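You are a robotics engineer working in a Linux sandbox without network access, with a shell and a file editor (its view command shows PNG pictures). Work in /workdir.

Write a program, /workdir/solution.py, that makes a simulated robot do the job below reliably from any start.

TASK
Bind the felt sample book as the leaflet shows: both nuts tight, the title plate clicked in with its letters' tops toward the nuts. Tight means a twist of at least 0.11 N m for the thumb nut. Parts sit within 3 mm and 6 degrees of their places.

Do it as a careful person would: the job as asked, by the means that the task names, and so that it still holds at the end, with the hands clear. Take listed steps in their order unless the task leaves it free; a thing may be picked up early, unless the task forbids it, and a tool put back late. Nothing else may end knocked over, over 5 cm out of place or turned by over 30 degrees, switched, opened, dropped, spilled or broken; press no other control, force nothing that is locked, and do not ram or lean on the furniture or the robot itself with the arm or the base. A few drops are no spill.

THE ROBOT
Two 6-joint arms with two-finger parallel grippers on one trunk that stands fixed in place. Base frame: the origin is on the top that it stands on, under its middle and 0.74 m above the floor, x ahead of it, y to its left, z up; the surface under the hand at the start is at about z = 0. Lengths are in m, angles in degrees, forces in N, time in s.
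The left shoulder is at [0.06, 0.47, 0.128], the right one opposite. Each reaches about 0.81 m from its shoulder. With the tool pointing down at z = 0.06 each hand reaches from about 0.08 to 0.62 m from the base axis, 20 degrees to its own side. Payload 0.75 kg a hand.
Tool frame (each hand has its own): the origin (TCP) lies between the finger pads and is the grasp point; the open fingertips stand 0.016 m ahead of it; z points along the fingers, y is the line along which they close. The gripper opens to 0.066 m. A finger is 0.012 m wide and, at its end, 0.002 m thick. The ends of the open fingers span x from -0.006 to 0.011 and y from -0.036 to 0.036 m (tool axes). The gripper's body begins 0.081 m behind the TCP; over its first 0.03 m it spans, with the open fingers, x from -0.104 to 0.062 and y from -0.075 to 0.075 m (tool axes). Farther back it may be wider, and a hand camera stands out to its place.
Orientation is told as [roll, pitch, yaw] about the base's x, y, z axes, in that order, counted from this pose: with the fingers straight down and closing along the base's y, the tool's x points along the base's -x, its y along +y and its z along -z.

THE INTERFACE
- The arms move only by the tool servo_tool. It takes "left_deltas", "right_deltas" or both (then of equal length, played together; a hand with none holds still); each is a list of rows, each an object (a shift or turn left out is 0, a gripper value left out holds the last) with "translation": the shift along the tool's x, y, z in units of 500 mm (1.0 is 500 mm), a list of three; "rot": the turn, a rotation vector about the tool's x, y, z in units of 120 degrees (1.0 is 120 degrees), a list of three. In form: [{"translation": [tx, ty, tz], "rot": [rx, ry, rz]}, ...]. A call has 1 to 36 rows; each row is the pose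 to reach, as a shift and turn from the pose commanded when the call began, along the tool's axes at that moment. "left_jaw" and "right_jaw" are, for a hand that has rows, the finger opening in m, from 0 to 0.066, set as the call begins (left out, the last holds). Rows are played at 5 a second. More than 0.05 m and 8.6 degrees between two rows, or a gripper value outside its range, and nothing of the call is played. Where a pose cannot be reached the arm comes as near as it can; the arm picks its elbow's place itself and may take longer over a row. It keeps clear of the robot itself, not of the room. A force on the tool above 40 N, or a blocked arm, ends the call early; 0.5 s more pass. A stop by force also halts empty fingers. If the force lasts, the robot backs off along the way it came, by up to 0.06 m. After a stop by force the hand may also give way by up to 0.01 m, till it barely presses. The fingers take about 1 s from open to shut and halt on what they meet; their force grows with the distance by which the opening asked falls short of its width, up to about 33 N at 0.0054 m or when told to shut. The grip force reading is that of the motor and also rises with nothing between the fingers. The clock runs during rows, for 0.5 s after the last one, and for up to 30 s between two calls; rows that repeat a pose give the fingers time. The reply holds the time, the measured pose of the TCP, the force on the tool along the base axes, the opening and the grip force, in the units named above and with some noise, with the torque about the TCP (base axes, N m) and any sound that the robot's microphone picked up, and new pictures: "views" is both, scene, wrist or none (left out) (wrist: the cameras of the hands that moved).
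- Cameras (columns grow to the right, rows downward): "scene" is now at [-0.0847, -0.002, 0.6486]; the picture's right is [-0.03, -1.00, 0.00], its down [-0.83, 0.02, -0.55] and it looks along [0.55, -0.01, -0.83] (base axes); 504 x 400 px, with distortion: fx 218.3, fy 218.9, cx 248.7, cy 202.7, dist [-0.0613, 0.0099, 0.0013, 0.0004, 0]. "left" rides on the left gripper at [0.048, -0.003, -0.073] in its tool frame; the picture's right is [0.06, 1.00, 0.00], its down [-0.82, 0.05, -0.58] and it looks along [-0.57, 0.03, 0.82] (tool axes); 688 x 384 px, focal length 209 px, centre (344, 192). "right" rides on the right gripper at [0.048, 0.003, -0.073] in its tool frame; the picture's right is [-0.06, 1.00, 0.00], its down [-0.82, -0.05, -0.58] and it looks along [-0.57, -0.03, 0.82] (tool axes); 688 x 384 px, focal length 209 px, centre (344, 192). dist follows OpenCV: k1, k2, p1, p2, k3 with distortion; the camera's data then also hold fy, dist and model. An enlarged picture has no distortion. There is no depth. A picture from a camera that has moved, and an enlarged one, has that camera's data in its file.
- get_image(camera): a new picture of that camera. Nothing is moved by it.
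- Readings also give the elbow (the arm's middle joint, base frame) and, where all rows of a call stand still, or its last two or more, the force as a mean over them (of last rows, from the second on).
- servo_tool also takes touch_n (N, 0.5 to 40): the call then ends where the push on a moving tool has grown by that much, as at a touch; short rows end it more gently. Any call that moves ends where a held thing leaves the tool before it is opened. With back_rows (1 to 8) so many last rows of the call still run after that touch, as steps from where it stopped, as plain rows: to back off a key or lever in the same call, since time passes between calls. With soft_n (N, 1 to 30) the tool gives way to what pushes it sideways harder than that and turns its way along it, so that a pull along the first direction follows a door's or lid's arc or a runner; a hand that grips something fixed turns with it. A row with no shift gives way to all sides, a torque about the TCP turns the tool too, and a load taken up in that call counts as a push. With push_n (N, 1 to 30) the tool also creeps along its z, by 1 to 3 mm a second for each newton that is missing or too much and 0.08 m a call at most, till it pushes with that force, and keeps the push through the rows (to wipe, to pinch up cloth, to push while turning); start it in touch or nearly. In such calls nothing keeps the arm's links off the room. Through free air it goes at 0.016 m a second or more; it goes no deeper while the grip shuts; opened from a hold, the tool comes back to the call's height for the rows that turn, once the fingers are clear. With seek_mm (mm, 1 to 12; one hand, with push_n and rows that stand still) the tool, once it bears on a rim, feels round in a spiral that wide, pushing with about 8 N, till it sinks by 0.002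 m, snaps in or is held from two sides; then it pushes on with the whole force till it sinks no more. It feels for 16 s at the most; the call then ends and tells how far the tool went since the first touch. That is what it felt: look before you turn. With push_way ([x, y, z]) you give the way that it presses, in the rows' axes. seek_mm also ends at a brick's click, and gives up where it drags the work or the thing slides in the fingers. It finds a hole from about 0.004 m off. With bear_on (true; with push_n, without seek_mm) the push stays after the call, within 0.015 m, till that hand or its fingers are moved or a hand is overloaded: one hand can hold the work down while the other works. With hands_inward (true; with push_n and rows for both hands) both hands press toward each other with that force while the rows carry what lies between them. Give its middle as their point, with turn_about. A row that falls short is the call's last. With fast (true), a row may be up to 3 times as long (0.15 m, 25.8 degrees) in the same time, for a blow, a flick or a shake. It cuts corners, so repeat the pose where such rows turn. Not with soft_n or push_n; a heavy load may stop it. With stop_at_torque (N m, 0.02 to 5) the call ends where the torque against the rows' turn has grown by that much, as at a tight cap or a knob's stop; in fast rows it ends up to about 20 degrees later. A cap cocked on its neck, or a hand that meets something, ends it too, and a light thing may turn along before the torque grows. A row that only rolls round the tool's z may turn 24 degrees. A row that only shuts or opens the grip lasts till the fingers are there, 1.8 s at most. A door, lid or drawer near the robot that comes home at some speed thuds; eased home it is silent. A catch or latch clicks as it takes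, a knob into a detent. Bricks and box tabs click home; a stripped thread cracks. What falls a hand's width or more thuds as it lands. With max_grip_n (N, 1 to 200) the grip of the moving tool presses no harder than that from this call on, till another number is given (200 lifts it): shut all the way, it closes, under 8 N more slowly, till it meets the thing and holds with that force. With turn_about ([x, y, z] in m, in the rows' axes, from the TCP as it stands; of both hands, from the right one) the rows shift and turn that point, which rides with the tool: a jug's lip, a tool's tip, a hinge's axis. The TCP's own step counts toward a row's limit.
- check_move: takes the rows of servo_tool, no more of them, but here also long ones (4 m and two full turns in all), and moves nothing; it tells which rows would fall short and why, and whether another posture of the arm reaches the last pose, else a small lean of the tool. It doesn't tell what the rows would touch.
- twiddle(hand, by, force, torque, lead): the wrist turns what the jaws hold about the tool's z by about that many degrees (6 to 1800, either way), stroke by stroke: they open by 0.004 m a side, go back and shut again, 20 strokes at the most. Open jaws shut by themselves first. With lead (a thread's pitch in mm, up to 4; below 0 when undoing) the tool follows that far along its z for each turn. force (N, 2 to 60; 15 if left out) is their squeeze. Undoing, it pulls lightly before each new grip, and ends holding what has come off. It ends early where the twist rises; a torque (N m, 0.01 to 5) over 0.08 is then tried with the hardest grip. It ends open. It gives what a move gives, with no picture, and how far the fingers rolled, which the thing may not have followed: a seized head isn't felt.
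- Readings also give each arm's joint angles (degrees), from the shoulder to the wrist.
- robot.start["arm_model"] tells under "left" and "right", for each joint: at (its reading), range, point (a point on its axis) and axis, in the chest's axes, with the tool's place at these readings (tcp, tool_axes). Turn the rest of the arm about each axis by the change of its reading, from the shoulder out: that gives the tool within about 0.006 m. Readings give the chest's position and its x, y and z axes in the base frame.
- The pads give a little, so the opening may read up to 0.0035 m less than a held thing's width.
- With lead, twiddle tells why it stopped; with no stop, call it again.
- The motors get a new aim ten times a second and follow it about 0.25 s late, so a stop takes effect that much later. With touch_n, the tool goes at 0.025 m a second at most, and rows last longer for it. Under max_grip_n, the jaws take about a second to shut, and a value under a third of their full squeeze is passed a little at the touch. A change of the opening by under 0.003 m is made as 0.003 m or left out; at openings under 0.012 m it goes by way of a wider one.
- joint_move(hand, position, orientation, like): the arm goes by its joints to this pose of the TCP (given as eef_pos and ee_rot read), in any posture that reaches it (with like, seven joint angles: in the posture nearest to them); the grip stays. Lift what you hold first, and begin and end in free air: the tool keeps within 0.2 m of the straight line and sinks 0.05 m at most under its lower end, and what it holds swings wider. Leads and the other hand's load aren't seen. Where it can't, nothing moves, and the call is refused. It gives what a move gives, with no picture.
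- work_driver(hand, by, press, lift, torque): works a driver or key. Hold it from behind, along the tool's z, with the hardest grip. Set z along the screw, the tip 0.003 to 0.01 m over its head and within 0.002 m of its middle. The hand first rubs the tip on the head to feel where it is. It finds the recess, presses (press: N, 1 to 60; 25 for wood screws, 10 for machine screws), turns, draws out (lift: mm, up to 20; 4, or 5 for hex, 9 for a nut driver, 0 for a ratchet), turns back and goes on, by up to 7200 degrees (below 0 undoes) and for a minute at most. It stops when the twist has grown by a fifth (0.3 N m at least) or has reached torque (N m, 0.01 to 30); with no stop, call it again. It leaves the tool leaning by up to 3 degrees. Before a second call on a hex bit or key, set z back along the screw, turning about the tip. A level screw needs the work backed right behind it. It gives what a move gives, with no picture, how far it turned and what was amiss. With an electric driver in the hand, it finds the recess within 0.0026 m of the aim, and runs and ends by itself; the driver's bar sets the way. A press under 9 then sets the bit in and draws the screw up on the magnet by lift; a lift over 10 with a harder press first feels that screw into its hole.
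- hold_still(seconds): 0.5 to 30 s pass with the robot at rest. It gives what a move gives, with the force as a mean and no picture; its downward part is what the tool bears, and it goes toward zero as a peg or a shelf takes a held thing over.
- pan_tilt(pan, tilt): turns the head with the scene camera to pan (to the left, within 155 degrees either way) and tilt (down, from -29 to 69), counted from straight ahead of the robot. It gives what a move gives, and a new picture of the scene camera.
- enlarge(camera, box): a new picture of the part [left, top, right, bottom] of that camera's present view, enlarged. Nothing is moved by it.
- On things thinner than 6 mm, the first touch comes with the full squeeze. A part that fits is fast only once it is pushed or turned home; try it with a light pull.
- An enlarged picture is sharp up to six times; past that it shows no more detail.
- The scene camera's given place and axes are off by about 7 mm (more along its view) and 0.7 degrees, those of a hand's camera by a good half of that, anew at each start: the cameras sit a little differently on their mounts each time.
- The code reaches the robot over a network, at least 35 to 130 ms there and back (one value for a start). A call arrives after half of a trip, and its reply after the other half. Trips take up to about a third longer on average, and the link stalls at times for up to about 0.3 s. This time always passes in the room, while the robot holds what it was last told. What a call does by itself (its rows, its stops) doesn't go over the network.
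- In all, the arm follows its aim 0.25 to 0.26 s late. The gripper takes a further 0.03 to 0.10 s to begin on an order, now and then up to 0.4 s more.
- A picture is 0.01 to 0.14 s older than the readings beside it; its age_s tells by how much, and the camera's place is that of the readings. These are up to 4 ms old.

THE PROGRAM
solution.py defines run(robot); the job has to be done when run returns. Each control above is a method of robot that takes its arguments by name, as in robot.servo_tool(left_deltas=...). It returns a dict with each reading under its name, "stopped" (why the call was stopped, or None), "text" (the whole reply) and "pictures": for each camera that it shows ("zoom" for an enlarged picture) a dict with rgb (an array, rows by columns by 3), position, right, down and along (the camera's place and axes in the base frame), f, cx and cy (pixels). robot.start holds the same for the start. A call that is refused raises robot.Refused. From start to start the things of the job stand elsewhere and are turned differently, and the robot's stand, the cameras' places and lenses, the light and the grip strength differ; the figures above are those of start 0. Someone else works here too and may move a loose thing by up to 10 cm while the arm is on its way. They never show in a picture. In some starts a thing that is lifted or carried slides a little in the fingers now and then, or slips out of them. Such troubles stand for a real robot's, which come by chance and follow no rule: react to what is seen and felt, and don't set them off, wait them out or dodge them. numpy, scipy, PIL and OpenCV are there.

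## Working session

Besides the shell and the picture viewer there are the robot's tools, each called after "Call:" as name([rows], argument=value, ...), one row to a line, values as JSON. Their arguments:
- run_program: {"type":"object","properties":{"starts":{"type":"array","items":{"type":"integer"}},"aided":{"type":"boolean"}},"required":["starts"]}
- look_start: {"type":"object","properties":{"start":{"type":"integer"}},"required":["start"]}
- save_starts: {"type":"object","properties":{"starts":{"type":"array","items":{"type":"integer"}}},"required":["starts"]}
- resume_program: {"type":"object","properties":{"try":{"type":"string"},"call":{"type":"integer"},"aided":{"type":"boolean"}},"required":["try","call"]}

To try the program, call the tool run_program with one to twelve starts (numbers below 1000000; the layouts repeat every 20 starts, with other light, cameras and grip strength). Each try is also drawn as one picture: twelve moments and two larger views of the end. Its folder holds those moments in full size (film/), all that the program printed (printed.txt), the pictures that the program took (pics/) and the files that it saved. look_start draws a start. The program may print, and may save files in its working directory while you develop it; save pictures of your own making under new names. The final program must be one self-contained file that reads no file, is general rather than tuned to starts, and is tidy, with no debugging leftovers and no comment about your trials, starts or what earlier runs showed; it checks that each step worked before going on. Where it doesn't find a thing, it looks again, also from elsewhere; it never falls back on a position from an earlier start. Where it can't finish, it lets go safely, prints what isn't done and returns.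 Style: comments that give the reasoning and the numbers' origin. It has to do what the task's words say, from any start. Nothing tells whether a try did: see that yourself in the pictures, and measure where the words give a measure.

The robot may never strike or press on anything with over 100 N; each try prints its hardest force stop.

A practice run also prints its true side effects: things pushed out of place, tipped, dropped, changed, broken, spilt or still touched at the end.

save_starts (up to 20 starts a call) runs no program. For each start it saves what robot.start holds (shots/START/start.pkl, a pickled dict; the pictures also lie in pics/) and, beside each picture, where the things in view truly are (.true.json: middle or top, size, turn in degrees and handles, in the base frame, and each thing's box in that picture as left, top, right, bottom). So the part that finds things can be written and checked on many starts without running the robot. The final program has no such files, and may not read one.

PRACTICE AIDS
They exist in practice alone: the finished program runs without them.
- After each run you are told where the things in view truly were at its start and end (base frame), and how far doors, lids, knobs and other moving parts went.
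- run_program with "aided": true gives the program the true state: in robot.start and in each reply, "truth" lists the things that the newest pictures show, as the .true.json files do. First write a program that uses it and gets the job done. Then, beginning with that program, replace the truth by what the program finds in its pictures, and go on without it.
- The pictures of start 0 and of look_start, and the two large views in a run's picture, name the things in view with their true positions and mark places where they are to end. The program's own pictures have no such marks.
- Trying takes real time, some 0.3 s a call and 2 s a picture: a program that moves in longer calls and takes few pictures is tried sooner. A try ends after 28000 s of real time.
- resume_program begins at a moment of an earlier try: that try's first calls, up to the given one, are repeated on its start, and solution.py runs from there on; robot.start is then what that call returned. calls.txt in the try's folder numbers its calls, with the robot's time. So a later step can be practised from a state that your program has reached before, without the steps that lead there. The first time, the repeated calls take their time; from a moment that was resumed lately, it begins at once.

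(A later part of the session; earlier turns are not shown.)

View /workdir/pics/m.png

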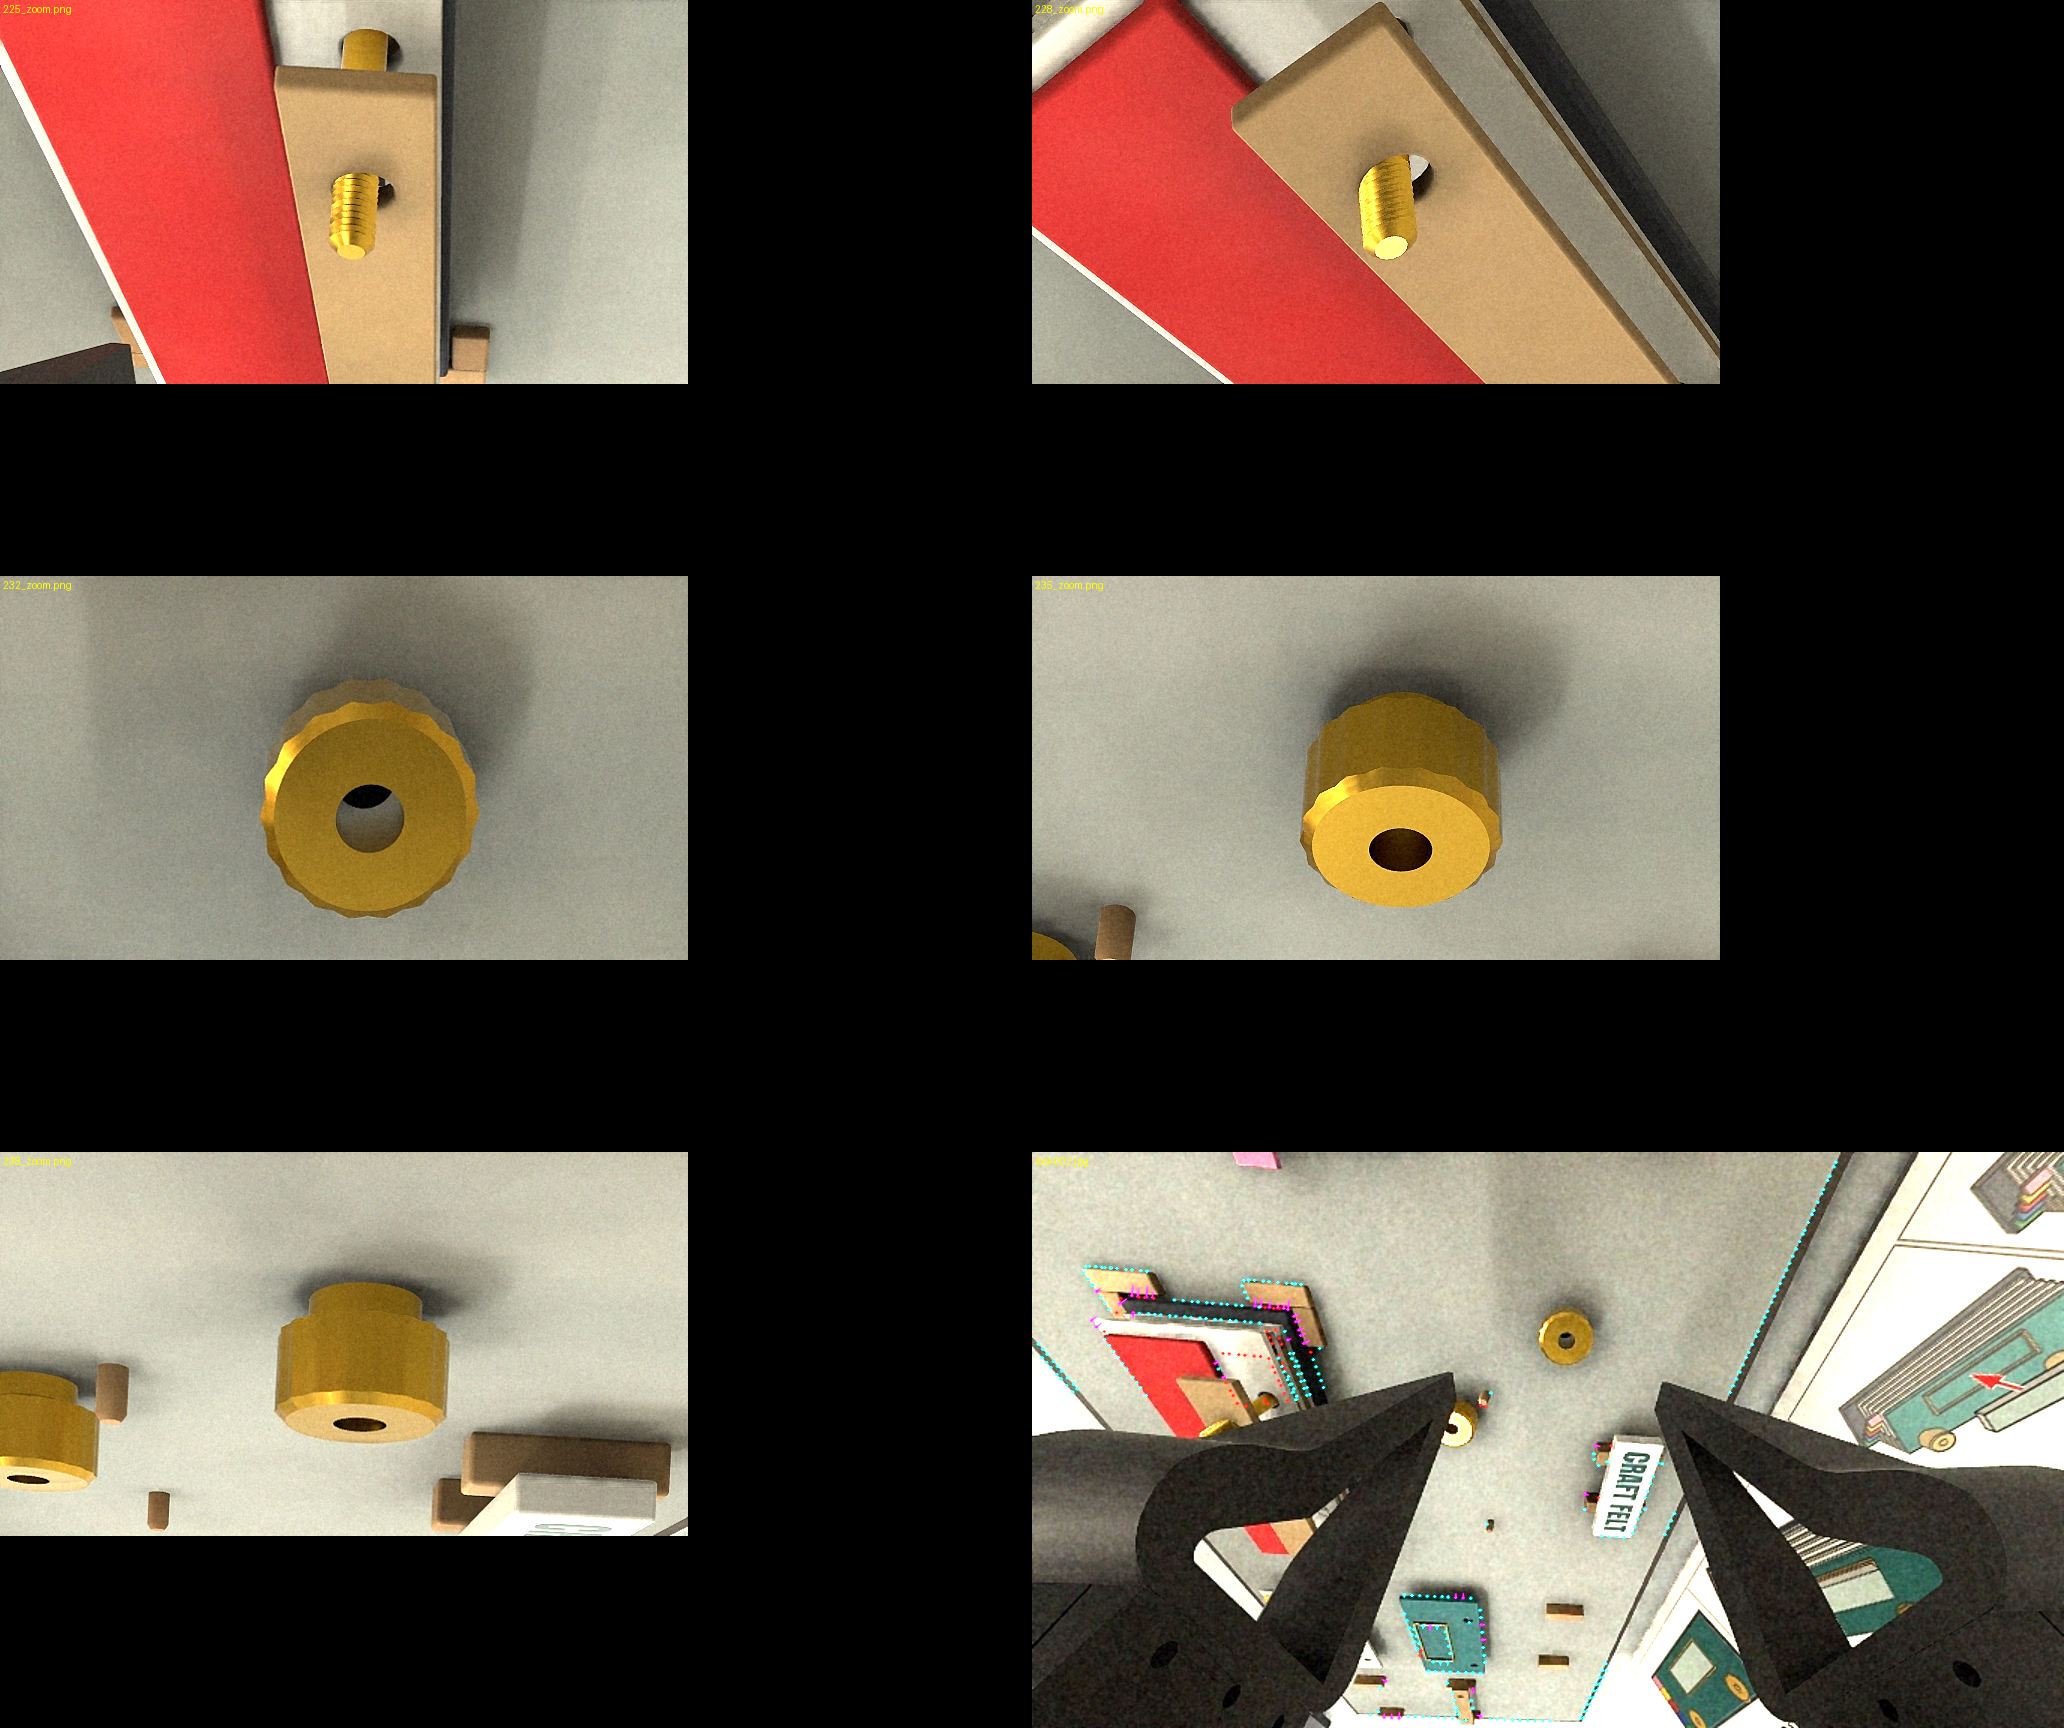

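View /workdir/pics/n.png

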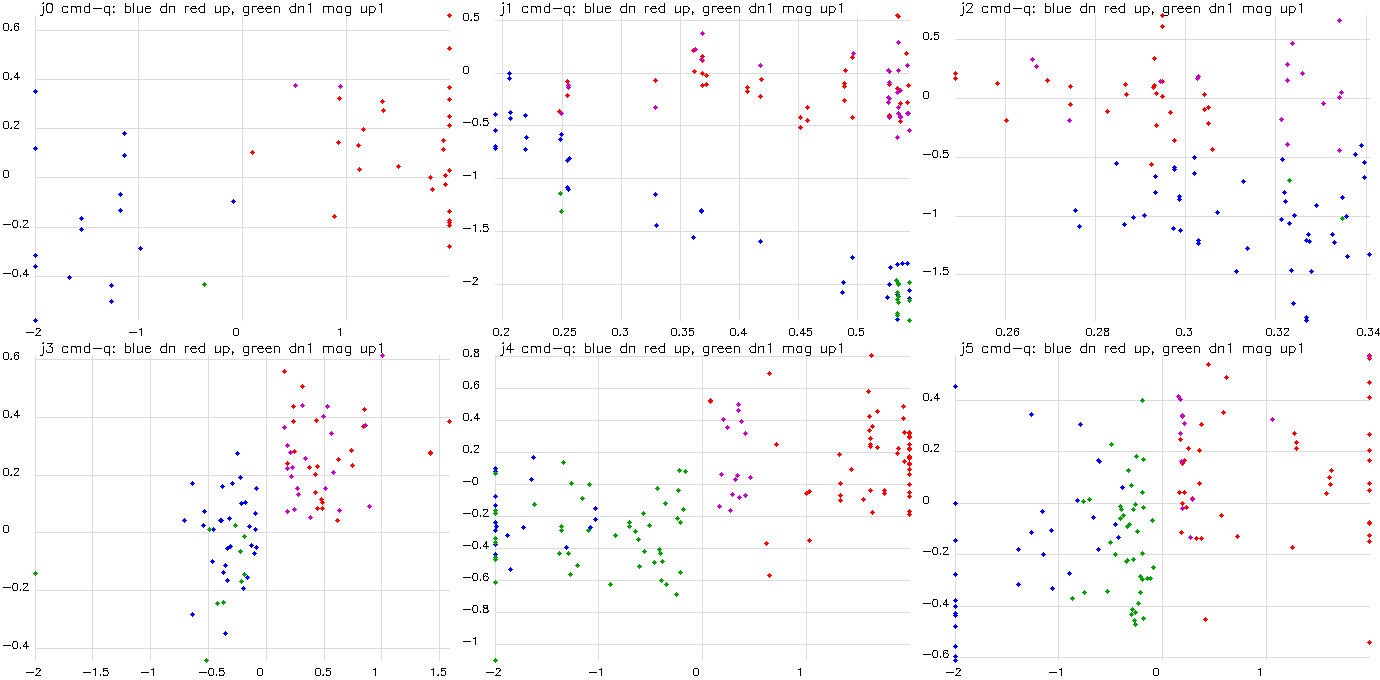

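```bash
cd /workdir; ls; wc -l src/*.py tools/*.py; cat build.sh; cat src/a_vision.py
```

```text
__pycache__
build.sh
pics
runs
shots
solution.py
src
start0
tools
  383 src/a_vision.py
   95 src/b_kit.py
  206 src/c_arm.py
  157 src/d_job.py
  301 tools/a_vision_old.py
   81 tools/ba.py
   30 tools/dev.py
   57 tools/fing.py
   79 tools/geom0.py
   27 tools/kin0.py
   12 tools/lk.py
   15 tools/mont.py
   19 tools/plot.py
    8 tools/rect.py
   19 tools/t1.py
   13 tools/t10.py
    8 tools/t11.py
   34 tools/t12.py
   15 tools/t13.py
   15 tools/t2.py
   29 tools/t3.py
   12 tools/t4.py
   22 tools/t5.py
   13 tools/t6.py
   14 tools/t7.py
   11 tools/t8.py
    7 tools/t9.py
   65 tools/tail.py
 1747 total
#!/bin/bash
cd /workdir
cat src/a_vision.py src/b_kit.py src/c_arm.py src/d_job.py > solution.py
if [ "$1" != final ]; then cat tools/tail.py $1 >> solution.py; fi
python -m py_compile solution.py
import cv2
import numpy as np
from scipy.linalg import block_diag
from scipy.ndimage import gaussian_filter1d
from scipy.spatial import ConvexHull
from scipy.spatial.transform import Rotation

MM = 0.001
DEG = np.pi / 180
UP = np.array([0.0, 0.0, 1.0])


# ---------------------------------------------------------------- poses

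def pose(rot=None, at=(0, 0, 0)):
    T = np.eye(4)
    if rot is not None:
        T[:3, :3] = rot
    T[:3, 3] = at
    return T


def turn(vector):
    return Rotation.from_rotvec(vector).as_matrix()


def turn_vector(rot):
    return Rotation.from_matrix(rot).as_rotvec()


def inverse(T):
    return pose(T[:3, :3].T, -T[:3, :3].T @ T[:3, 3])


def apply(T, points):
    return np.asarray(points) @ T[:3, :3].T + T[:3, 3]


def unit(v):
    return v / np.maximum(np.linalg.norm(v, axis=-1, keepdims=True), 1e-12)


def nudged(T, step):
    """T shifted by step[:3] and turned by step[3:] about its own origin (outer axes)."""
    return pose(turn(step[3:]) @ T[:3, :3], T[:3, 3] + step[:3])


def gap(goal, now):
    """The step for which nudged(now, step) is goal."""
    return np.r_[goal[:3, 3] - now[:3, 3], turn_vector(goal[:3, :3] @ now[:3, :3].T)]


# ---------------------------------------------------------------- shapes

class Solid:
    """A convex piece of one colour, in mm; colour None only hides what is behind it.

    A flat piece may have upright holes, each given as (x, y, radius).
    """

    def __init__(self, corners, colour, edges=True, holes=()):
        self.corners = np.array(corners, float) * MM
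        self.colour = None if colour is None else np.array(colour, float)
        self.holes = np.array(holes, float) * MM
        self.low, self.high = self.corners[:, 2].min(), self.corners[:, 2].max()
        hull = ConvexHull(self.corners)
        self.planes, face = np.unique(hull.equations.round(7), axis=0, return_inverse=True)
        face = face.ravel()
        found = []  # each edge: its two corners and the two faces that meet in it
        for i, (triangle, neighbours) in enumerate(zip(hull.simplices, hull.neighbors)):
            for k, j in enumerate(neighbours):
                if edges and colour is not None and face[i] < face[j]:
                    found.append([*np.delete(triangle, k), face[i], face[j]])
        top, bottom = self.planes[:, 2].argmax(), self.planes[:, 2].argmin()
        for x, y, radius in self.holes:
            for z in (self.low, self.high):
                first = len(self.corners)
                self.corners = np.vstack([self.corners, ring(x, y, z, radius, 24)])
                found += [[first + k, first + (k + 1) % 24, top, bottom] for k in range(24)]
        self.edges = np.array(found, int).reshape(-1, 4)


def ring(x, y, z, radius, sides):
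    angles = np.arange(sides) * 2 * np.pi / sides
    return np.c_[x + radius * np.cos(angles), y + radius * np.sin(angles), np.full(sides, z)]


def box(xs, ys, zs, colour, **more):
    return Solid([(x, y, z) for x in xs for y in ys for z in zs], colour, **more)


def drum(x, y, profile, colour, sides=16, **more):
    """An upright round piece; profile lists (radius, height)."""
    return Solid(np.vstack([ring(x, y, z, r, sides) for r, z in profile]), colour, **more)


def spread_of(shift, turning):
    """Covariance of a step, from standard deviations in mm and degrees (one each, or three)."""
    return np.diag(np.r_[np.broadcast_to(shift, 3) * MM, np.broadcast_to(turning, 3) * DEG] ** 2)


class Thing:
    """Solids at a pose T that is known within `spread`. A thing that rides goes with the camera."""

    def __init__(self, name, solids, T, spread=None, rides=False):
        self.name, self.solids, self.T, self.spread, self.rides = name, solids, T, spread, rides


# ---------------------------------------------------------------- pictures

OPPONENTS = np.array([[1, -1, 0], [0.55, 0.55, -1.1]], np.float32)


def tones(rgb):
    """Log brightness and two hue ratios. A shadow changes the first and leaves the others."""
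    light = rgb.mean(-1, keepdims=True) + 20
    return np.concatenate([np.log(light), rgb @ OPPONENTS.T / light], -1)


class View:
    """A picture, its lens, and T, where the camera is believed to be (x right, y down)."""

    def __init__(self, picture, T):
        rgb = np.ascontiguousarray(picture["rgb"])
        self.f, self.centre = picture["f"], np.array([picture["cx"], picture["cy"]]) - 0.5
        if "dist" in picture:
            K = np.array([[self.f, 0, self.centre[0]], [0, picture["fy"], self.centre[1]], [0, 0, 1]])
            plain = np.array([[self.f, 0, self.centre[0]], [0, self.f, self.centre[1]], [0, 0, 1]])
            rgb = cv2.undistort(rgb, K, np.array(picture["dist"], float), None, plain)
        self.rgb, self.T = rgb.astype(np.float32), T
        self.size = np.array(rgb.shape[1::-1])
        self.blurred = {}

    def tones(self, scale):
        if scale not in self.blurred:
            self.blurred[scale] = tones(cv2.GaussianBlur(self.rgb, (0, 0), 0.7 * scale))
        return self.blurred[scale]

    def project(self, points):
        local = apply(inverse(self.T), points)
        return local[..., :2] / np.maximum(local[..., 2:], 1e-6) * self.f + self.centre

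    def rays(self, pixels):
        flat = (np.asarray(pixels, float) - self.centre) / self.f
        return np.concatenate([flat, np.ones_like(flat[..., :1])], -1) @ self.T[:3, :3].T

    def on_level(self, pixels, z):
        rays = self.rays(pixels)
        return self.T[:3, 3] + rays * (z - self.T[2, 3]) / rays[..., 2:]

    def holds(self, pixels, margin=0):
        return np.all((pixels >= margin) & (pixels <= self.size - 1 - margin), axis=-1)


def camera_pose(picture):
    axes = np.column_stack([picture["right"], picture["down"], picture["along"]])
    return pose(Rotation.from_matrix(axes).as_matrix(), picture["position"])


def sample(image, pixels):
    flat = np.asarray(pixels, np.float32).reshape(-1, 2)
    rows = -(-len(flat) // 1000)
    padded = np.zeros((rows * 1000, 2), np.float32)
    padded[:len(flat)] = flat
    out = cv2.remap(image, padded.reshape(rows, 1000, 2), None, cv2.INTER_LINEAR,
                    borderMode=cv2.BORDER_REPLICATE)
    return out.reshape(rows * 1000, -1)[:len(flat)].reshape(*np.shape(pixels)[:-1], -1)


def render(view, things, pixels):
    """Colour, depth and index of the thing that the model shows at these pixels.

    The colour is NaN where it is unknown: on the robot and beyond the model.
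    """
    shape = pixels.shape[:-1]
    pixels = pixels.reshape(-1, 2)
    rays = view.rays(pixels)
    depth = np.full(len(rays), np.inf)
    colour = np.full((len(rays), 3), np.nan)
    owner = np.full(len(rays), -1)
    u, v = pixels.T.copy()
    for index, thing in enumerate(things):
        to_camera = inverse(view.T) @ thing.T
        eye = apply(inverse(thing.T), view.T[:3, 3])
        for solid in thing.solids:
            local = apply(to_camera, solid.corners)
            if local[:, 2].max() < 0.005:
                continue
            flat = local[:, :2] / np.maximum(local[:, 2:], 1e-4) * view.f + view.centre
            low, high = flat.min(0), flat.max(0)
            near = np.flatnonzero((u >= low[0]) & (u <= high[0]) & (v >= low[1]) & (v <= high[1]))
            if not len(near):
                continue
            normals = solid.planes[:, :3] @ thing.T[:3, :3].T
            slope = rays[near] @ normals.T
            with np.errstate(divide="ignore", invalid="ignore"):
                t = -(solid.planes[:, :3] @ eye + solid.planes[:, 3]) / slope
            entries = np.where(slope < 0, t, -np.inf)
            face = entries.argmax(1)
            enter = entries.max(1)
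            leave = np.where(slope > 0, t, np.inf).min(1)
            hit = (enter < leave) & (enter > 0) & (enter < depth[near])
            # Light comes from above: upright faces show about two thirds as bright.
            shade = 0.65 + 0.35 * np.clip(normals[face, 2], 0, 1)
            for x, y, radius in solid.holes:
                way = (rays[near] @ thing.T[:3, :3])[:, :2]
                enters, leaves = (np.linalg.norm(eye[:2] + way * d[:, None] - [x, y], axis=1) < radius
                                  for d in (enter, leave))
                hit &= ~(enters & leaves)
                shade[enters], enter[enters] = 0.4, leave[enters]
            near = near[hit]
            depth[near], owner[near] = enter[hit], index
            colour[near] = np.nan if solid.colour is None else shade[hit, None] * solid.colour
    return colour.reshape(*shape, 3), depth.reshape(shape), owner.reshape(shape)


def outline(view, thing, spacing):
    """Points on the outlines of a thing's solids, their edges' directions (its own axes), and weights."""
    eye = apply(inverse(thing.T), view.T[:3, 3])
    starts, ends, tags = [], [], []
    for number, solid in enumerate(thing.solids):
        facing = solid.planes[:, :3] @ eye + solid.planes[:, 3] > 0
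        edges = solid.edges[facing[solid.edges[:, 2]] != facing[solid.edges[:, 3]]]
        starts.append(solid.corners[edges[:, 0]])
        ends.append(solid.corners[edges[:, 1]])
        tags.append(np.c_[np.full(len(edges), number), edges[:, :2]])
    starts, ends, tags = np.concatenate(starts), np.concatenate(ends), np.concatenate(tags)
    # Cut every edge into 1 mm bits, then keep one bit for each `spacing` pixels.
    counts = np.ceil(np.linalg.norm(ends - starts, axis=1) / MM).astype(int)
    edge = np.repeat(np.arange(len(counts)), counts)
    share = (np.arange(len(edge)) - np.repeat(np.cumsum(counts) - counts, counts) + 0.5) / counts[edge]
    bit = (ends - starts)[edge] / counts[edge, None]
    points = starts[edge] + share[:, None] * (ends - starts)[edge]
    pixels = view.project(apply(thing.T, points))
    length = np.linalg.norm(view.project(apply(thing.T, points + bit)) - pixels, axis=1)
    length = np.where(view.holds(pixels, 2), np.minimum(length, spacing), 0)
    keep = np.diff(np.floor(np.cumsum(length) / spacing), prepend=0) > 0
    return points[keep], unit(bit[keep]), np.c_[tags[edge], share][keep]


class Edges:
    """The model's edges, looked for in a picture.

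    Across each edge the model's colour profile is slid along the picture's, so that
    neighbouring edges and side faces are allowed for. Steps are scale / 2 pixels, and
    score holds the correlation for up to reach * scale pixels either way.
    """

    def __init__(self, view, things, wanted, scale, reach):
        self.view, self.step, self.slide = view, scale / 2, int(2 * reach)
        parts = [(things[i].T, i, *outline(view, things[i], 3.5 + 1.5 * scale)) for i in wanted]
        index = np.concatenate([np.full(len(p), i) for _, i, p, _, _ in parts])
        tags = np.concatenate([p for _, _, _, _, p in parts])
        world = np.concatenate([apply(T, p) for T, _, p, _, _ in parts])
        ahead = np.concatenate([apply(T, p + d * 1e-4) for T, _, p, d, _ in parts])
        pixels = view.project(world)
        tangent = unit(view.project(ahead) - pixels)
        normal = tangent[:, ::-1] * [1, -1]

        def across(steps, sideways=0.0):
            return (pixels + sideways * tangent)[:, None] + steps[:, None] * normal[:, None]

        half = 8
        steps = (np.arange(-half, half) + 0.5) * self.step
        # The two profiles beside a point differ at corners, where an edge has no one normal.
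        colour = render(view, things, np.stack([across(steps, -1.2), across(steps, 1.2)]))[0]
        depth = render(view, things, across(np.array([-0.02, 0.02])))[1].min(1)
        model = tones(colour.mean(0))
        jump = model[:, half] - model[:, half - 1]
        use = (np.isfinite(model).all((1, 2)) & view.holds(across(steps[[0, -1]])).all(1)
               & (depth > apply(inverse(view.T), world)[:, 2] - 0.7 * MM)
               & (np.abs(colour[0] - colour[1]).max(2).mean(1) < 6)
               & (np.linalg.norm(jump, axis=1) > 0.12))
        pixels, tangent, normal, jump = pixels[use], tangent[use], normal[use], jump[use]
        self.index, self.points, self.tags = index[use], world[use], tags[use]
        self.pixels, self.normal = pixels, normal
        self.score = np.zeros((len(pixels), 2 * self.slide + 1))
        if not len(pixels):
            return
        # Where the hue changes, brightness gets little say, as shadows lie beside most parts.
        say = np.ones_like(jump)[:, None]
        say[:, 0, 0] = np.clip(1.1 - 3 * np.linalg.norm(jump[:, 1:], axis=1), 0.3, 1)
        model = tones(gaussian_filter1d(colour.mean(0)[use], 1.9, axis=1, mode="nearest"))
        model = np.diff(model, axis=1) * say
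        steps = (np.arange(-half - self.slide, half + self.slide) + 0.5) * self.step
        seen = np.mean([sample(view.tones(scale), across(steps, s)) for s in (-1.5, 0, 1.5)], axis=0)
        window = np.hanning(2 * half + 1)[1:-1]
        seen = np.lib.stride_tricks.sliding_window_view(np.diff(seen, axis=1) * say, len(window), axis=1)
        power = np.einsum("nwc,nwc,w->n", model, model, window)[:, None]
        # The added power keeps faint grain from correlating as well as a real edge.
        self.score = np.einsum("nscw,nwc,w->ns", seen, model, window) / np.sqrt(
            power * (np.einsum("nscw,nscw,w->ns", seen, seen, window) + 0.04 * power))

    def slopes(self, about):
        """How far each edge moves across itself (pixels) for a step of its thing about a point."""
        local = apply(inverse(self.view.T), self.points)
        flat = local[:, :2] / local[:, 2:]
        shift = np.c_[self.normal, -np.sum(self.normal * flat, axis=1)] * self.view.f / local[:, 2:]
        shift = shift @ self.view.T[:3, :3].T
        return np.c_[shift, np.cross(self.points - about, shift)]

    def vote(self, slopes, mean, spread):
        """The step, from a normal prior, that most edges agree with (cross-entropy search)."""
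        random = np.random.default_rng(0)
        gain = np.pad(np.clip(self.score - 0.5, 0, None), ((0, 0), (1, 1)))
        rows = np.arange(len(gain))
        stiffness = np.linalg.inv(spread)
        best, cloud = mean[None], spread
        for count in (1500, 500, 500, 300, 300, 300):
            tries = best[random.integers(len(best), size=count)]
            tries = np.vstack([best, tries + random.standard_normal((count, 6)) @ np.linalg.cholesky(cloud).T])
            columns = np.rint(tries @ slopes.T / self.step).astype(int) + self.slide + 1
            worth = gain[rows, columns.clip(0, gain.shape[1] - 1)].sum(1)
            worth -= 0.5 * np.einsum("ni,ij,nj->n", tries - mean, stiffness, tries - mean)
            best = tries[np.argsort(-worth)[:25]]
            cloud = 0.4 * np.cov(best.T) + 0.1 * cloud
        return best[0]

    def peaks(self, expected):
        """Each edge's offset (pixels) and correlation at its best peak near the expected offset."""
        offsets = np.arange(-self.slide, self.slide + 1) * self.step
        near = self.score - ((offsets - expected[:, None]) / (12 * self.step)) ** 2
        inner = self.score[:, 1:-1]
        summit = (inner >= self.score[:, :-2]) & (inner >= self.score[:, 2:])
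        best = np.where(summit, near[:, 1:-1], -9).argmax(1) + 1
        rows = np.arange(len(best))
        before, peak, after = (self.score[rows, best + k] for k in (-1, 0, 1))
        fine = np.clip(0.5 * (after - before) / np.maximum(2 * peak - before - after, 1e-6), -1, 1)
        return offsets[best] + fine * self.step, np.where(summit[rows, best - 1], peak, 0)


def fit(view, things, free, levels, camera=None):
    """Move the free things, and the camera if its spread is given, onto the picture's edges.

    levels lists (scale, reach) from coarse to fine. Returns the last edges, with how well
    each was met, and the covariance that is left (the camera's block first).
    """
    blocks = ([] if camera is None else [view]) + free
    stiffness = np.linalg.inv(block_diag(*[camera if b is view else b.spread for b in blocks]))
    believed = [b.T.copy() for b in blocks]
    rides = np.array([t.rides for t in things])
    wanted = [i for i, t in enumerate(things) if t in free or (camera is not None and not t.rides)]
    for scale, reach in levels:
        edges = Edges(view, things, wanted, scale, reach)
        slopes = np.hstack([edges.slopes(b.T[:3, 3]) * (
            rides[edges.index] - 1.0 if b is view else edges.index == things.index(b))[:, None] for b in blocks])
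        mean = np.concatenate([gap(T, b.T) for T, b in zip(believed, blocks)])
        wide = len(blocks) == 1 and reach > 4
        step = edges.vote(slopes, mean, np.linalg.inv(stiffness)) if wide else 0 * mean
        for k in range(8):
            if k % 3 == 0:
                offsets, peak = edges.peaks(slopes @ step)
            miss = offsets - slopes @ step
            noise = scale * max(0.3, 0.7 ** k * reach / 4)
            # Neighbouring points share their errors, so four of them count as one.
            weight = np.clip((peak - 0.55) / 0.25, 0, 1) / (1 + (miss / noise / 2) ** 2) ** 2 / noise ** 2 / 4
            information = slopes.T @ (slopes * weight[:, None]) + stiffness
            step = np.linalg.solve(information, slopes.T @ (weight * offsets) + stiffness @ mean)
        before = view.T
        for b, own in zip(blocks, step.reshape(-1, 6)):
            b.T = nudged(b.T, own)
        carry = view.T @ inverse(before)
        believed = [carry @ T if b is not view and b.rides else T for T, b in zip(believed, blocks)]
        for thing in things:
            if thing.rides:
                thing.T = carry @ thing.T
    edges.miss, edges.peak, edges.offsets = offsets - slopes @ step, peak, offsets
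    edges.met = (peak > 0.7) & (np.abs(edges.miss) < 0.8 * scale)
    return edges, np.linalg.inv(information)


def level_pose(at, yaw=0.0):
    return pose(turn(UP * yaw), at)


def from_above(centre, pixel, side):
    """An empty, square view straight down on a point from far up, x to the right."""
    return View({"rgb": np.zeros((side, side, 3)), "f": 5 / pixel, "cx": side / 2, "cy": side / 2},
                pose(np.diag([1.0, -1.0, -1.0]), centre + 5 * UP))


def all_pixels(view):
    return np.stack(np.meshgrid(*map(np.arange, view.size)), -1).astype(float)
```

```bash
cd /workdir; cat src/b_kit.py; cat src/d_job.py
```

```text
# ---------------------------------------------------------------- the kit
# Sizes (mm) and colours were measured in close pictures of the kit. The board's axes:
# x away from the robot, y to the left, origin on the table under its middle. A part with
# holes has its origin on its underside, midway between the holes.

TABLE, BOARD, RIM, WOOD = (130, 130, 126), (78, 78, 76), (42, 38, 36), (108, 82, 54)
CARD, STRIP, BRASS, BLACK = (132, 131, 124), (96, 76, 52), (105, 76, 16), (20, 20, 20)
FELTS = {"green": (34, 82, 34), "blue": (28, 50, 112), "red": (112, 28, 26),
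         "yellow": (140, 108, 18), "pink": (130, 72, 86)}  # in the leaflet's order
LEAF_PLACES = [(-72, 175), (108, -175), (108, 175), (-72, -175), (18, 175)]
SPACER_PLACES = [(-90, 335), (-90, -335), (90, 335), (0, -335), (0, 335)]
HOLES = [(0, 40, 3), (0, -40, 3)]
BOARD_TOP, RAIL_TOP, POST_TOP = 12 * MM, 20 * MM, 42 * MM  # the posts from the back's underside
RESTING = spread_of([0.3, 0.3, 0.15], [0.1, 0.1, 0.15])  # how far a thing at rest may be off


class Part(Thing):
    """A thing to be handled: gripped across `width` at `middle`, it adds `rise` to the stack."""

    def __init__(self, name, solids, T, middle, width, rise):
        super().__init__(name, solids, T, RESTING)
        self.middle, self.width, self.rise = np.array(middle) * MM, width * MM, rise * MM


def board_solids():
    solids = [box((-600, 600), (-900, 900), (-10, 0), TABLE, edges=False),
              box((-140, 140), (-415, 415), (0, 12), RIM),
              box((-136, 136), (-415, 415), (11, 12.5), BOARD),
              # The leaflet stands behind the board and shades the table; neither is a landmark.
              box((141, 400), (-260, 260), (0, 0.5), None),
              Solid([(x, y, z) for x, z in ((158, 0), (168, 0), (358, 266), (348, 266)) for y in (-230, 230)], None)]
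    for s in (-1, 1):
        for x, y in SPACER_PLACES:
            solids.append(box((x - 14, x + 14), (y + s * 46, y + s * 54), (12, 20), WOOD))
        solids.append(box((85, 115), (s * 12, s * 20), (12, 20), WOOD))
        solids.append(drum(35, s * 40, [(2, 12), (2, 19)], 0.8 * np.array(WOOD), sides=12))
        for t in (-1, 1):  # the corners of the nest
            solids.append(box((t * 28.3 - 60, t * 36 - 60), (s * 55.7, s * 77), (12, 15), WOOD))
            solids.append(box((t * 14.7 - 60, t * 36 - 60), (s * 69.3, s * 77), (12, 15), WOOD))
    return solids


def leaf_solids(number, felt):
    return [box((-44, 8), (-57, 65), (0, 2.4), CARD, holes=HOLES),
            box((-41, -11), (-53, 61), (2, 4.7), felt),
            box((8 - 10.4 * number, -2.4 - 10.4 * number), (-68, -57), (0, 2.4), felt, edges=False)]


def cover_solids():
    frame = [box((-27 + s * 10, -27 + s * 12.4), (-29, 37), (2, 5.4), BRASS) for s in (-1, 1)]
    frame += [box((-39.4, -14.6), (4 + s * 30, 4 + s * 33), (2, 5.4), BRASS) for s in (-1, 1)]
    return [box((-44, 8), (-57, 65), (0, 3), (20, 54, 52), holes=HOLES)] + frame


def back_solids():
    posts = [drum(0, y, [(2.4, 4), (2.4, 41.3), (1.7, 42)], BRASS) for _, y, _ in HOLES]
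    return [box((-46, 10), (-69, 69), (0, 4.6), (34, 36, 42))] + posts


def finger_solids(opening):
    """The fingers, from the middle of their ends: true to shape for 20 mm, masked beyond."""
    solids = []
    for s in (-1, 1):
        def level(z, xs, ys):
            return [(x, s * (opening / MM / 2 + y), z) for x in xs for y in ys]
        solids += [Solid(level(0, (-2.55, 7.55), (0, 1.55)) + level(-20, (-10.1, 11.3), (2.1, 10.6)), BLACK),
                   Solid(level(-15, (-9, 11), (1, 9)) + level(-80, (-38, 24), (5, 42)), None),
                   Solid(level(-58, (-20, 27), (16, 110)) + level(-85, (-20, 27), (16, 110)), None)]
    return solids


class Kit:
    """Everything on the board, where it is believed to be."""

    def __init__(self, T):
        def at(x, y, z=RAIL_TOP / MM):
            return T @ pose(at=np.array([x, y, z]) * MM)
        self.board = Thing("board", board_solids(), T)
        self.back = Part("back cover", back_solids(), at(-42, 0, 12), (-18, 0, 0), 56, 4.6)
        self.pages = []  # bottom to top, as the leaflet shows them
        for number, (colour, felt) in enumerate(FELTS.items()):
            self.pages += [
                Part(f"{colour} leaf", leaf_solids(number, felt), at(*LEAF_PLACES[number]), (-18, 0, 0), 52, 2.4),
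                Part(f"spacer {number + 1}", [box((-8, 8), (-57, 57), (0, 2.7), STRIP, holes=HOLES)],
                     at(*SPACER_PLACES[number]), (0, 0, 0), 16, 2.7)]
        self.cover = Part("front cover", cover_solids(), at(18, -175), (-18, 0, 0), 52, 3)
        self.pages.append(self.cover)
        self.plate = Part("title plate", [box((-10, 10), (-30, 30), (0, 6), (135, 135, 132))],
                          at(100, 0), (0, 0, 0), 20, 6)
        self.nuts = []

    def things(self):
        return [self.board, self.back, *self.pages, self.plate, *self.nuts]


# ---------------------------------------------------------------- the job

WIDE_OPEN = 0.066
PAD = np.array([2.5, 0, 0]) * MM  # the middle of a finger's end lies a little off the wrist's axis
TIPS_BOX = [258, 108, 430, 204]  # the part of a hand camera's picture that holds the finger ends


def find_board(view):
    """Slide and turn the pattern of the coloured parts over the table until the hues agree."""
    pixel = 4 * MM
    table = from_above(np.array([0.35, 0, 0.024]), pixel, 400)
    pixels = view.project(table.on_level(all_pixels(table), 0.024))
    hues = sample(view.tones(1), pixels)[..., 1:]
    hues = (hues - np.median(hues[view.holds(pixels)], axis=0)) * view.holds(pixels)[..., None]
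    model = from_above(np.array([0, 0, 0.024]), pixel, 220)
    pattern = np.nan_to_num(tones(render(model, Kit(np.eye(4)).things(), all_pixels(model))[0]))[..., 1:]
    pattern = (pattern - pattern.mean((0, 1))).astype(np.float32)
    found = []
    for yaw in np.arange(-90, 90, 1.5):
        turned = cv2.warpAffine(pattern, cv2.getRotationMatrix2D(tuple(model.centre), yaw, 1), tuple(model.size))
        _, score, _, corner = cv2.minMaxLoc(cv2.matchTemplate(hues.astype(np.float32), turned, cv2.TM_CCORR))
        found.append((score / np.sum(pattern ** 2), yaw, corner))
    score, yaw, corner = max(found)
    return level_pose(table.on_level(corner + model.centre, 0.024) * [1, 1, 0], yaw * DEG), score


def pointing(across, lean):
    """Tool axes for fingers that close along `across`, leaning so that the camera's side goes down."""
    return np.column_stack([np.cross(across, -UP), across, -UP]) @ turn([0, -lean, 0])


def raised(T, height):
    return pose(T[:3, :3], T[:3, 3] + height * UP)


class Binder:
    def __init__(self, robot):
        self.robot = robot
        self.arms = [Arm(robot, "left"), Arm(robot, "right")]
        self.kit = None

    def park(self, arm, **options):
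        """Over the bare table beside the trunk, out of the other arm's way and the head's view."""
        rest = pose(pointing(np.array([arm.sign, 0.0, 0]), 0), (0.14, arm.sign * 0.28, 0.15))
        arm.move(rest, pace=35 * MM, **options)

    def find_fingers(self, arm):
        """The camera sits differently at each start: find where the finger ends are in its view."""
        view = View(self.robot.enlarge(camera=arm.side, box=TIPS_BOX)["pictures"]["zoom"], arm.eye)
        fingers = Thing("fingers", finger_solids(arm.opening), np.eye(4), spread_of(3, 0.25))
        behind = Thing("table", [box((-300, 300), (-300, 300), (100, 110), TABLE, edges=False)], np.eye(4))
        edges, _ = fit(view, [fingers, behind], [fingers], [(5, 14), (2, 4), (1, 3)])
        arm.eye = inverse(fingers.T) @ arm.eye
        return edges.met.mean()

    def look(self, arm, *doubtful):
        """Take a picture with a hand's camera and correct the arm and the things by it."""
        picture = self.robot.get_image(camera=arm.side)["pictures"][arm.side]
        slopes, before = arm.camera_doubt()
        view = View(picture, arm.camera())
        things = self.kit.things() + [Thing("fingers", finger_solids(arm.opening), arm.tool(), rides=True)]
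        if arm.held:
            arm.held.T = arm.tool() @ arm.grip
        blur = view.f * np.sqrt(np.trace(before[3:, 3:]) + np.trace(before[:3, :3]) / 0.15 ** 2)  # pixels
        if blur > 2:
            scale = np.clip(blur / 4, 1, 5)
            fit(view, things, [], [(scale, 10), (scale / 2, 4)] if scale > 2 else [(scale, 8)], before)
        for thing in doubtful:
            fit(view, things, [thing], [(2, 8), (1, 4)])
        free = [t for t in things if t.spread is not None and view.holds(view.project(t.T[:3, 3]), -60)]
        first = view.T
        edges, after = fit(view, things, free, [(1, 4), (1, 2)], before)
        arm.learn(slopes, before, view.T, after[:6, :6])
        if arm.held:
            arm.grip = inverse(arm.tool()) @ arm.camera() @ inverse(view.T) @ arm.held.T
        self.note(arm, view, things, edges, blur)
        return {t: edges.met[edges.index == i] for i, t in enumerate(things)}

    def prepare(self):
        board, score = find_board(View(self.robot.start["pictures"]["scene"],
                                       camera_pose(self.robot.start["pictures"]["scene"])))
        print("board", board[:3, 3], turn_vector(board[:3, :3]) / DEG, score)
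        self.kit = Kit(board)
        for arm in self.arms:
            self.park(arm, jaw=0.045)
            arm.resync()
            print("fingers", self.find_fingers(arm), arm.eye[:3, 3] / MM)
        for arm in self.arms:
            for y, z in ((200, 170), (110, 110)):
                arm.move(board @ pose(pointing(np.array([arm.sign, 0.0, 0]), 0), np.array([-30, arm.sign * y, z]) * MM))
                self.look(arm)
            self.park(arm)

    def grip_for(self, arm, part, lean, depth):
        """The tool's pose in the part's axes: finger ends `depth` below its underside."""
        rot = pointing(np.array([arm.sign, 0.0, 0]), lean)
        return pose(rot, part.middle - depth * UP - rot @ PAD)

    def pick(self, arm, part, lean, depth):
        grip = self.grip_for(arm, part, lean, depth)
        arm.move(raised(part.T @ grip, 0.07), jaw=min(WIDE_OPEN, part.width + 0.016))
        self.look(arm)
        arm.move(raised(part.T @ grip, 0.012), pace=12 * MM)
        self.look(arm)
        print("settled", arm.settle(part.T @ grip, np.eye(4), leeway_of([1.5, 2.5, 0.8], [2, 1.5, 1])),
              gap(part.T @ grip, arm.tool()) / leeway_of(1, 1))
        arm.hold(1, jaw=0)
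        print("shut", arm.opening, arm.reply[f"{arm.side}_gripper_force"], inverse(part.T) @ arm.tool()[:, 3] / MM)
        arm.held, arm.grip, part.rides = part, inverse(arm.tool()) @ part.T, True
        part.spread = spread_of(1.5, 1.5)
        arm.move(raised(arm.tool(), 0.06), pace=12 * MM)
        self.look(arm, part)
        print("lifted", arm.opening, gap(inverse(arm.grip), grip) / leeway_of(1, 1))

    def thread(self, arm, part, height):
        top = self.kit.back.T @ pose(at=POST_TOP * UP)
        arm.move(raised(top, 0.02) @ inverse(arm.grip))
        self.look(arm, part)
        arm.settle(raised(top, 0.005), arm.grip, leeway_of(1.5, 1))
        self.look(arm, part)
        top = self.kit.back.T @ pose(at=POST_TOP * UP)
        def show(what):
            print(what, gap(arm.tool() @ arm.grip, top) / leeway_of(1, 1), arm.reply[f"{arm.side}_force"])
        print(arm.settle(raised(top, 0.002), arm.grip, leeway_of([0.45, 0.45, 1.2], [1.2, 2, 0.35]), tries=25))
        show("aligned")
        arm.nudge(raised(top, -0.005), arm.grip, leeway_of([0.4, 0.4, 2], [2, 3, 0.3]), touching=True)
        show("engaged")
        self.look(arm, part)
        show("seen")
        if gap(arm.tool() @ arm.grip, top)[2] > -0.002:
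            raise Setback("not on")
        arm.move(self.kit.back.T @ pose(at=(height + 0.003) * UP) @ inverse(arm.grip), pace=4 * MM, touching=True)
        show("down")
        arm.hold(3, jaw=part.width + 0.006)
        arm.held, part.rides, part.spread = None, False, spread_of(0.5, 0.5)
        part.T = self.kit.back.T @ pose(at=height * UP)
        arm.move(raised(arm.tool(), 0.06), pace=12 * MM)
        self.look(arm)
        print("lies", gap(part.T, self.kit.back.T @ pose(at=height * UP)) / leeway_of(1, 1))
        part.spread = RESTING


def run(robot):
    binder = Binder(robot)
    binder.prepare()
    height, last = binder.kit.back.rise, None
    for part in binder.kit.pages:
        arm = binder.arms[int((inverse(binder.kit.board.T) @ part.T)[1, 3] < 0)]
        if last not in (None, arm):
            binder.park(last)
        print("==", part.name)
        binder.pick(arm, part, 12 * DEG, 1 * MM)
        binder.thread(arm, part, height)
        height, last = height + part.rise, arm
        binder.checkpoint(part.name)
```

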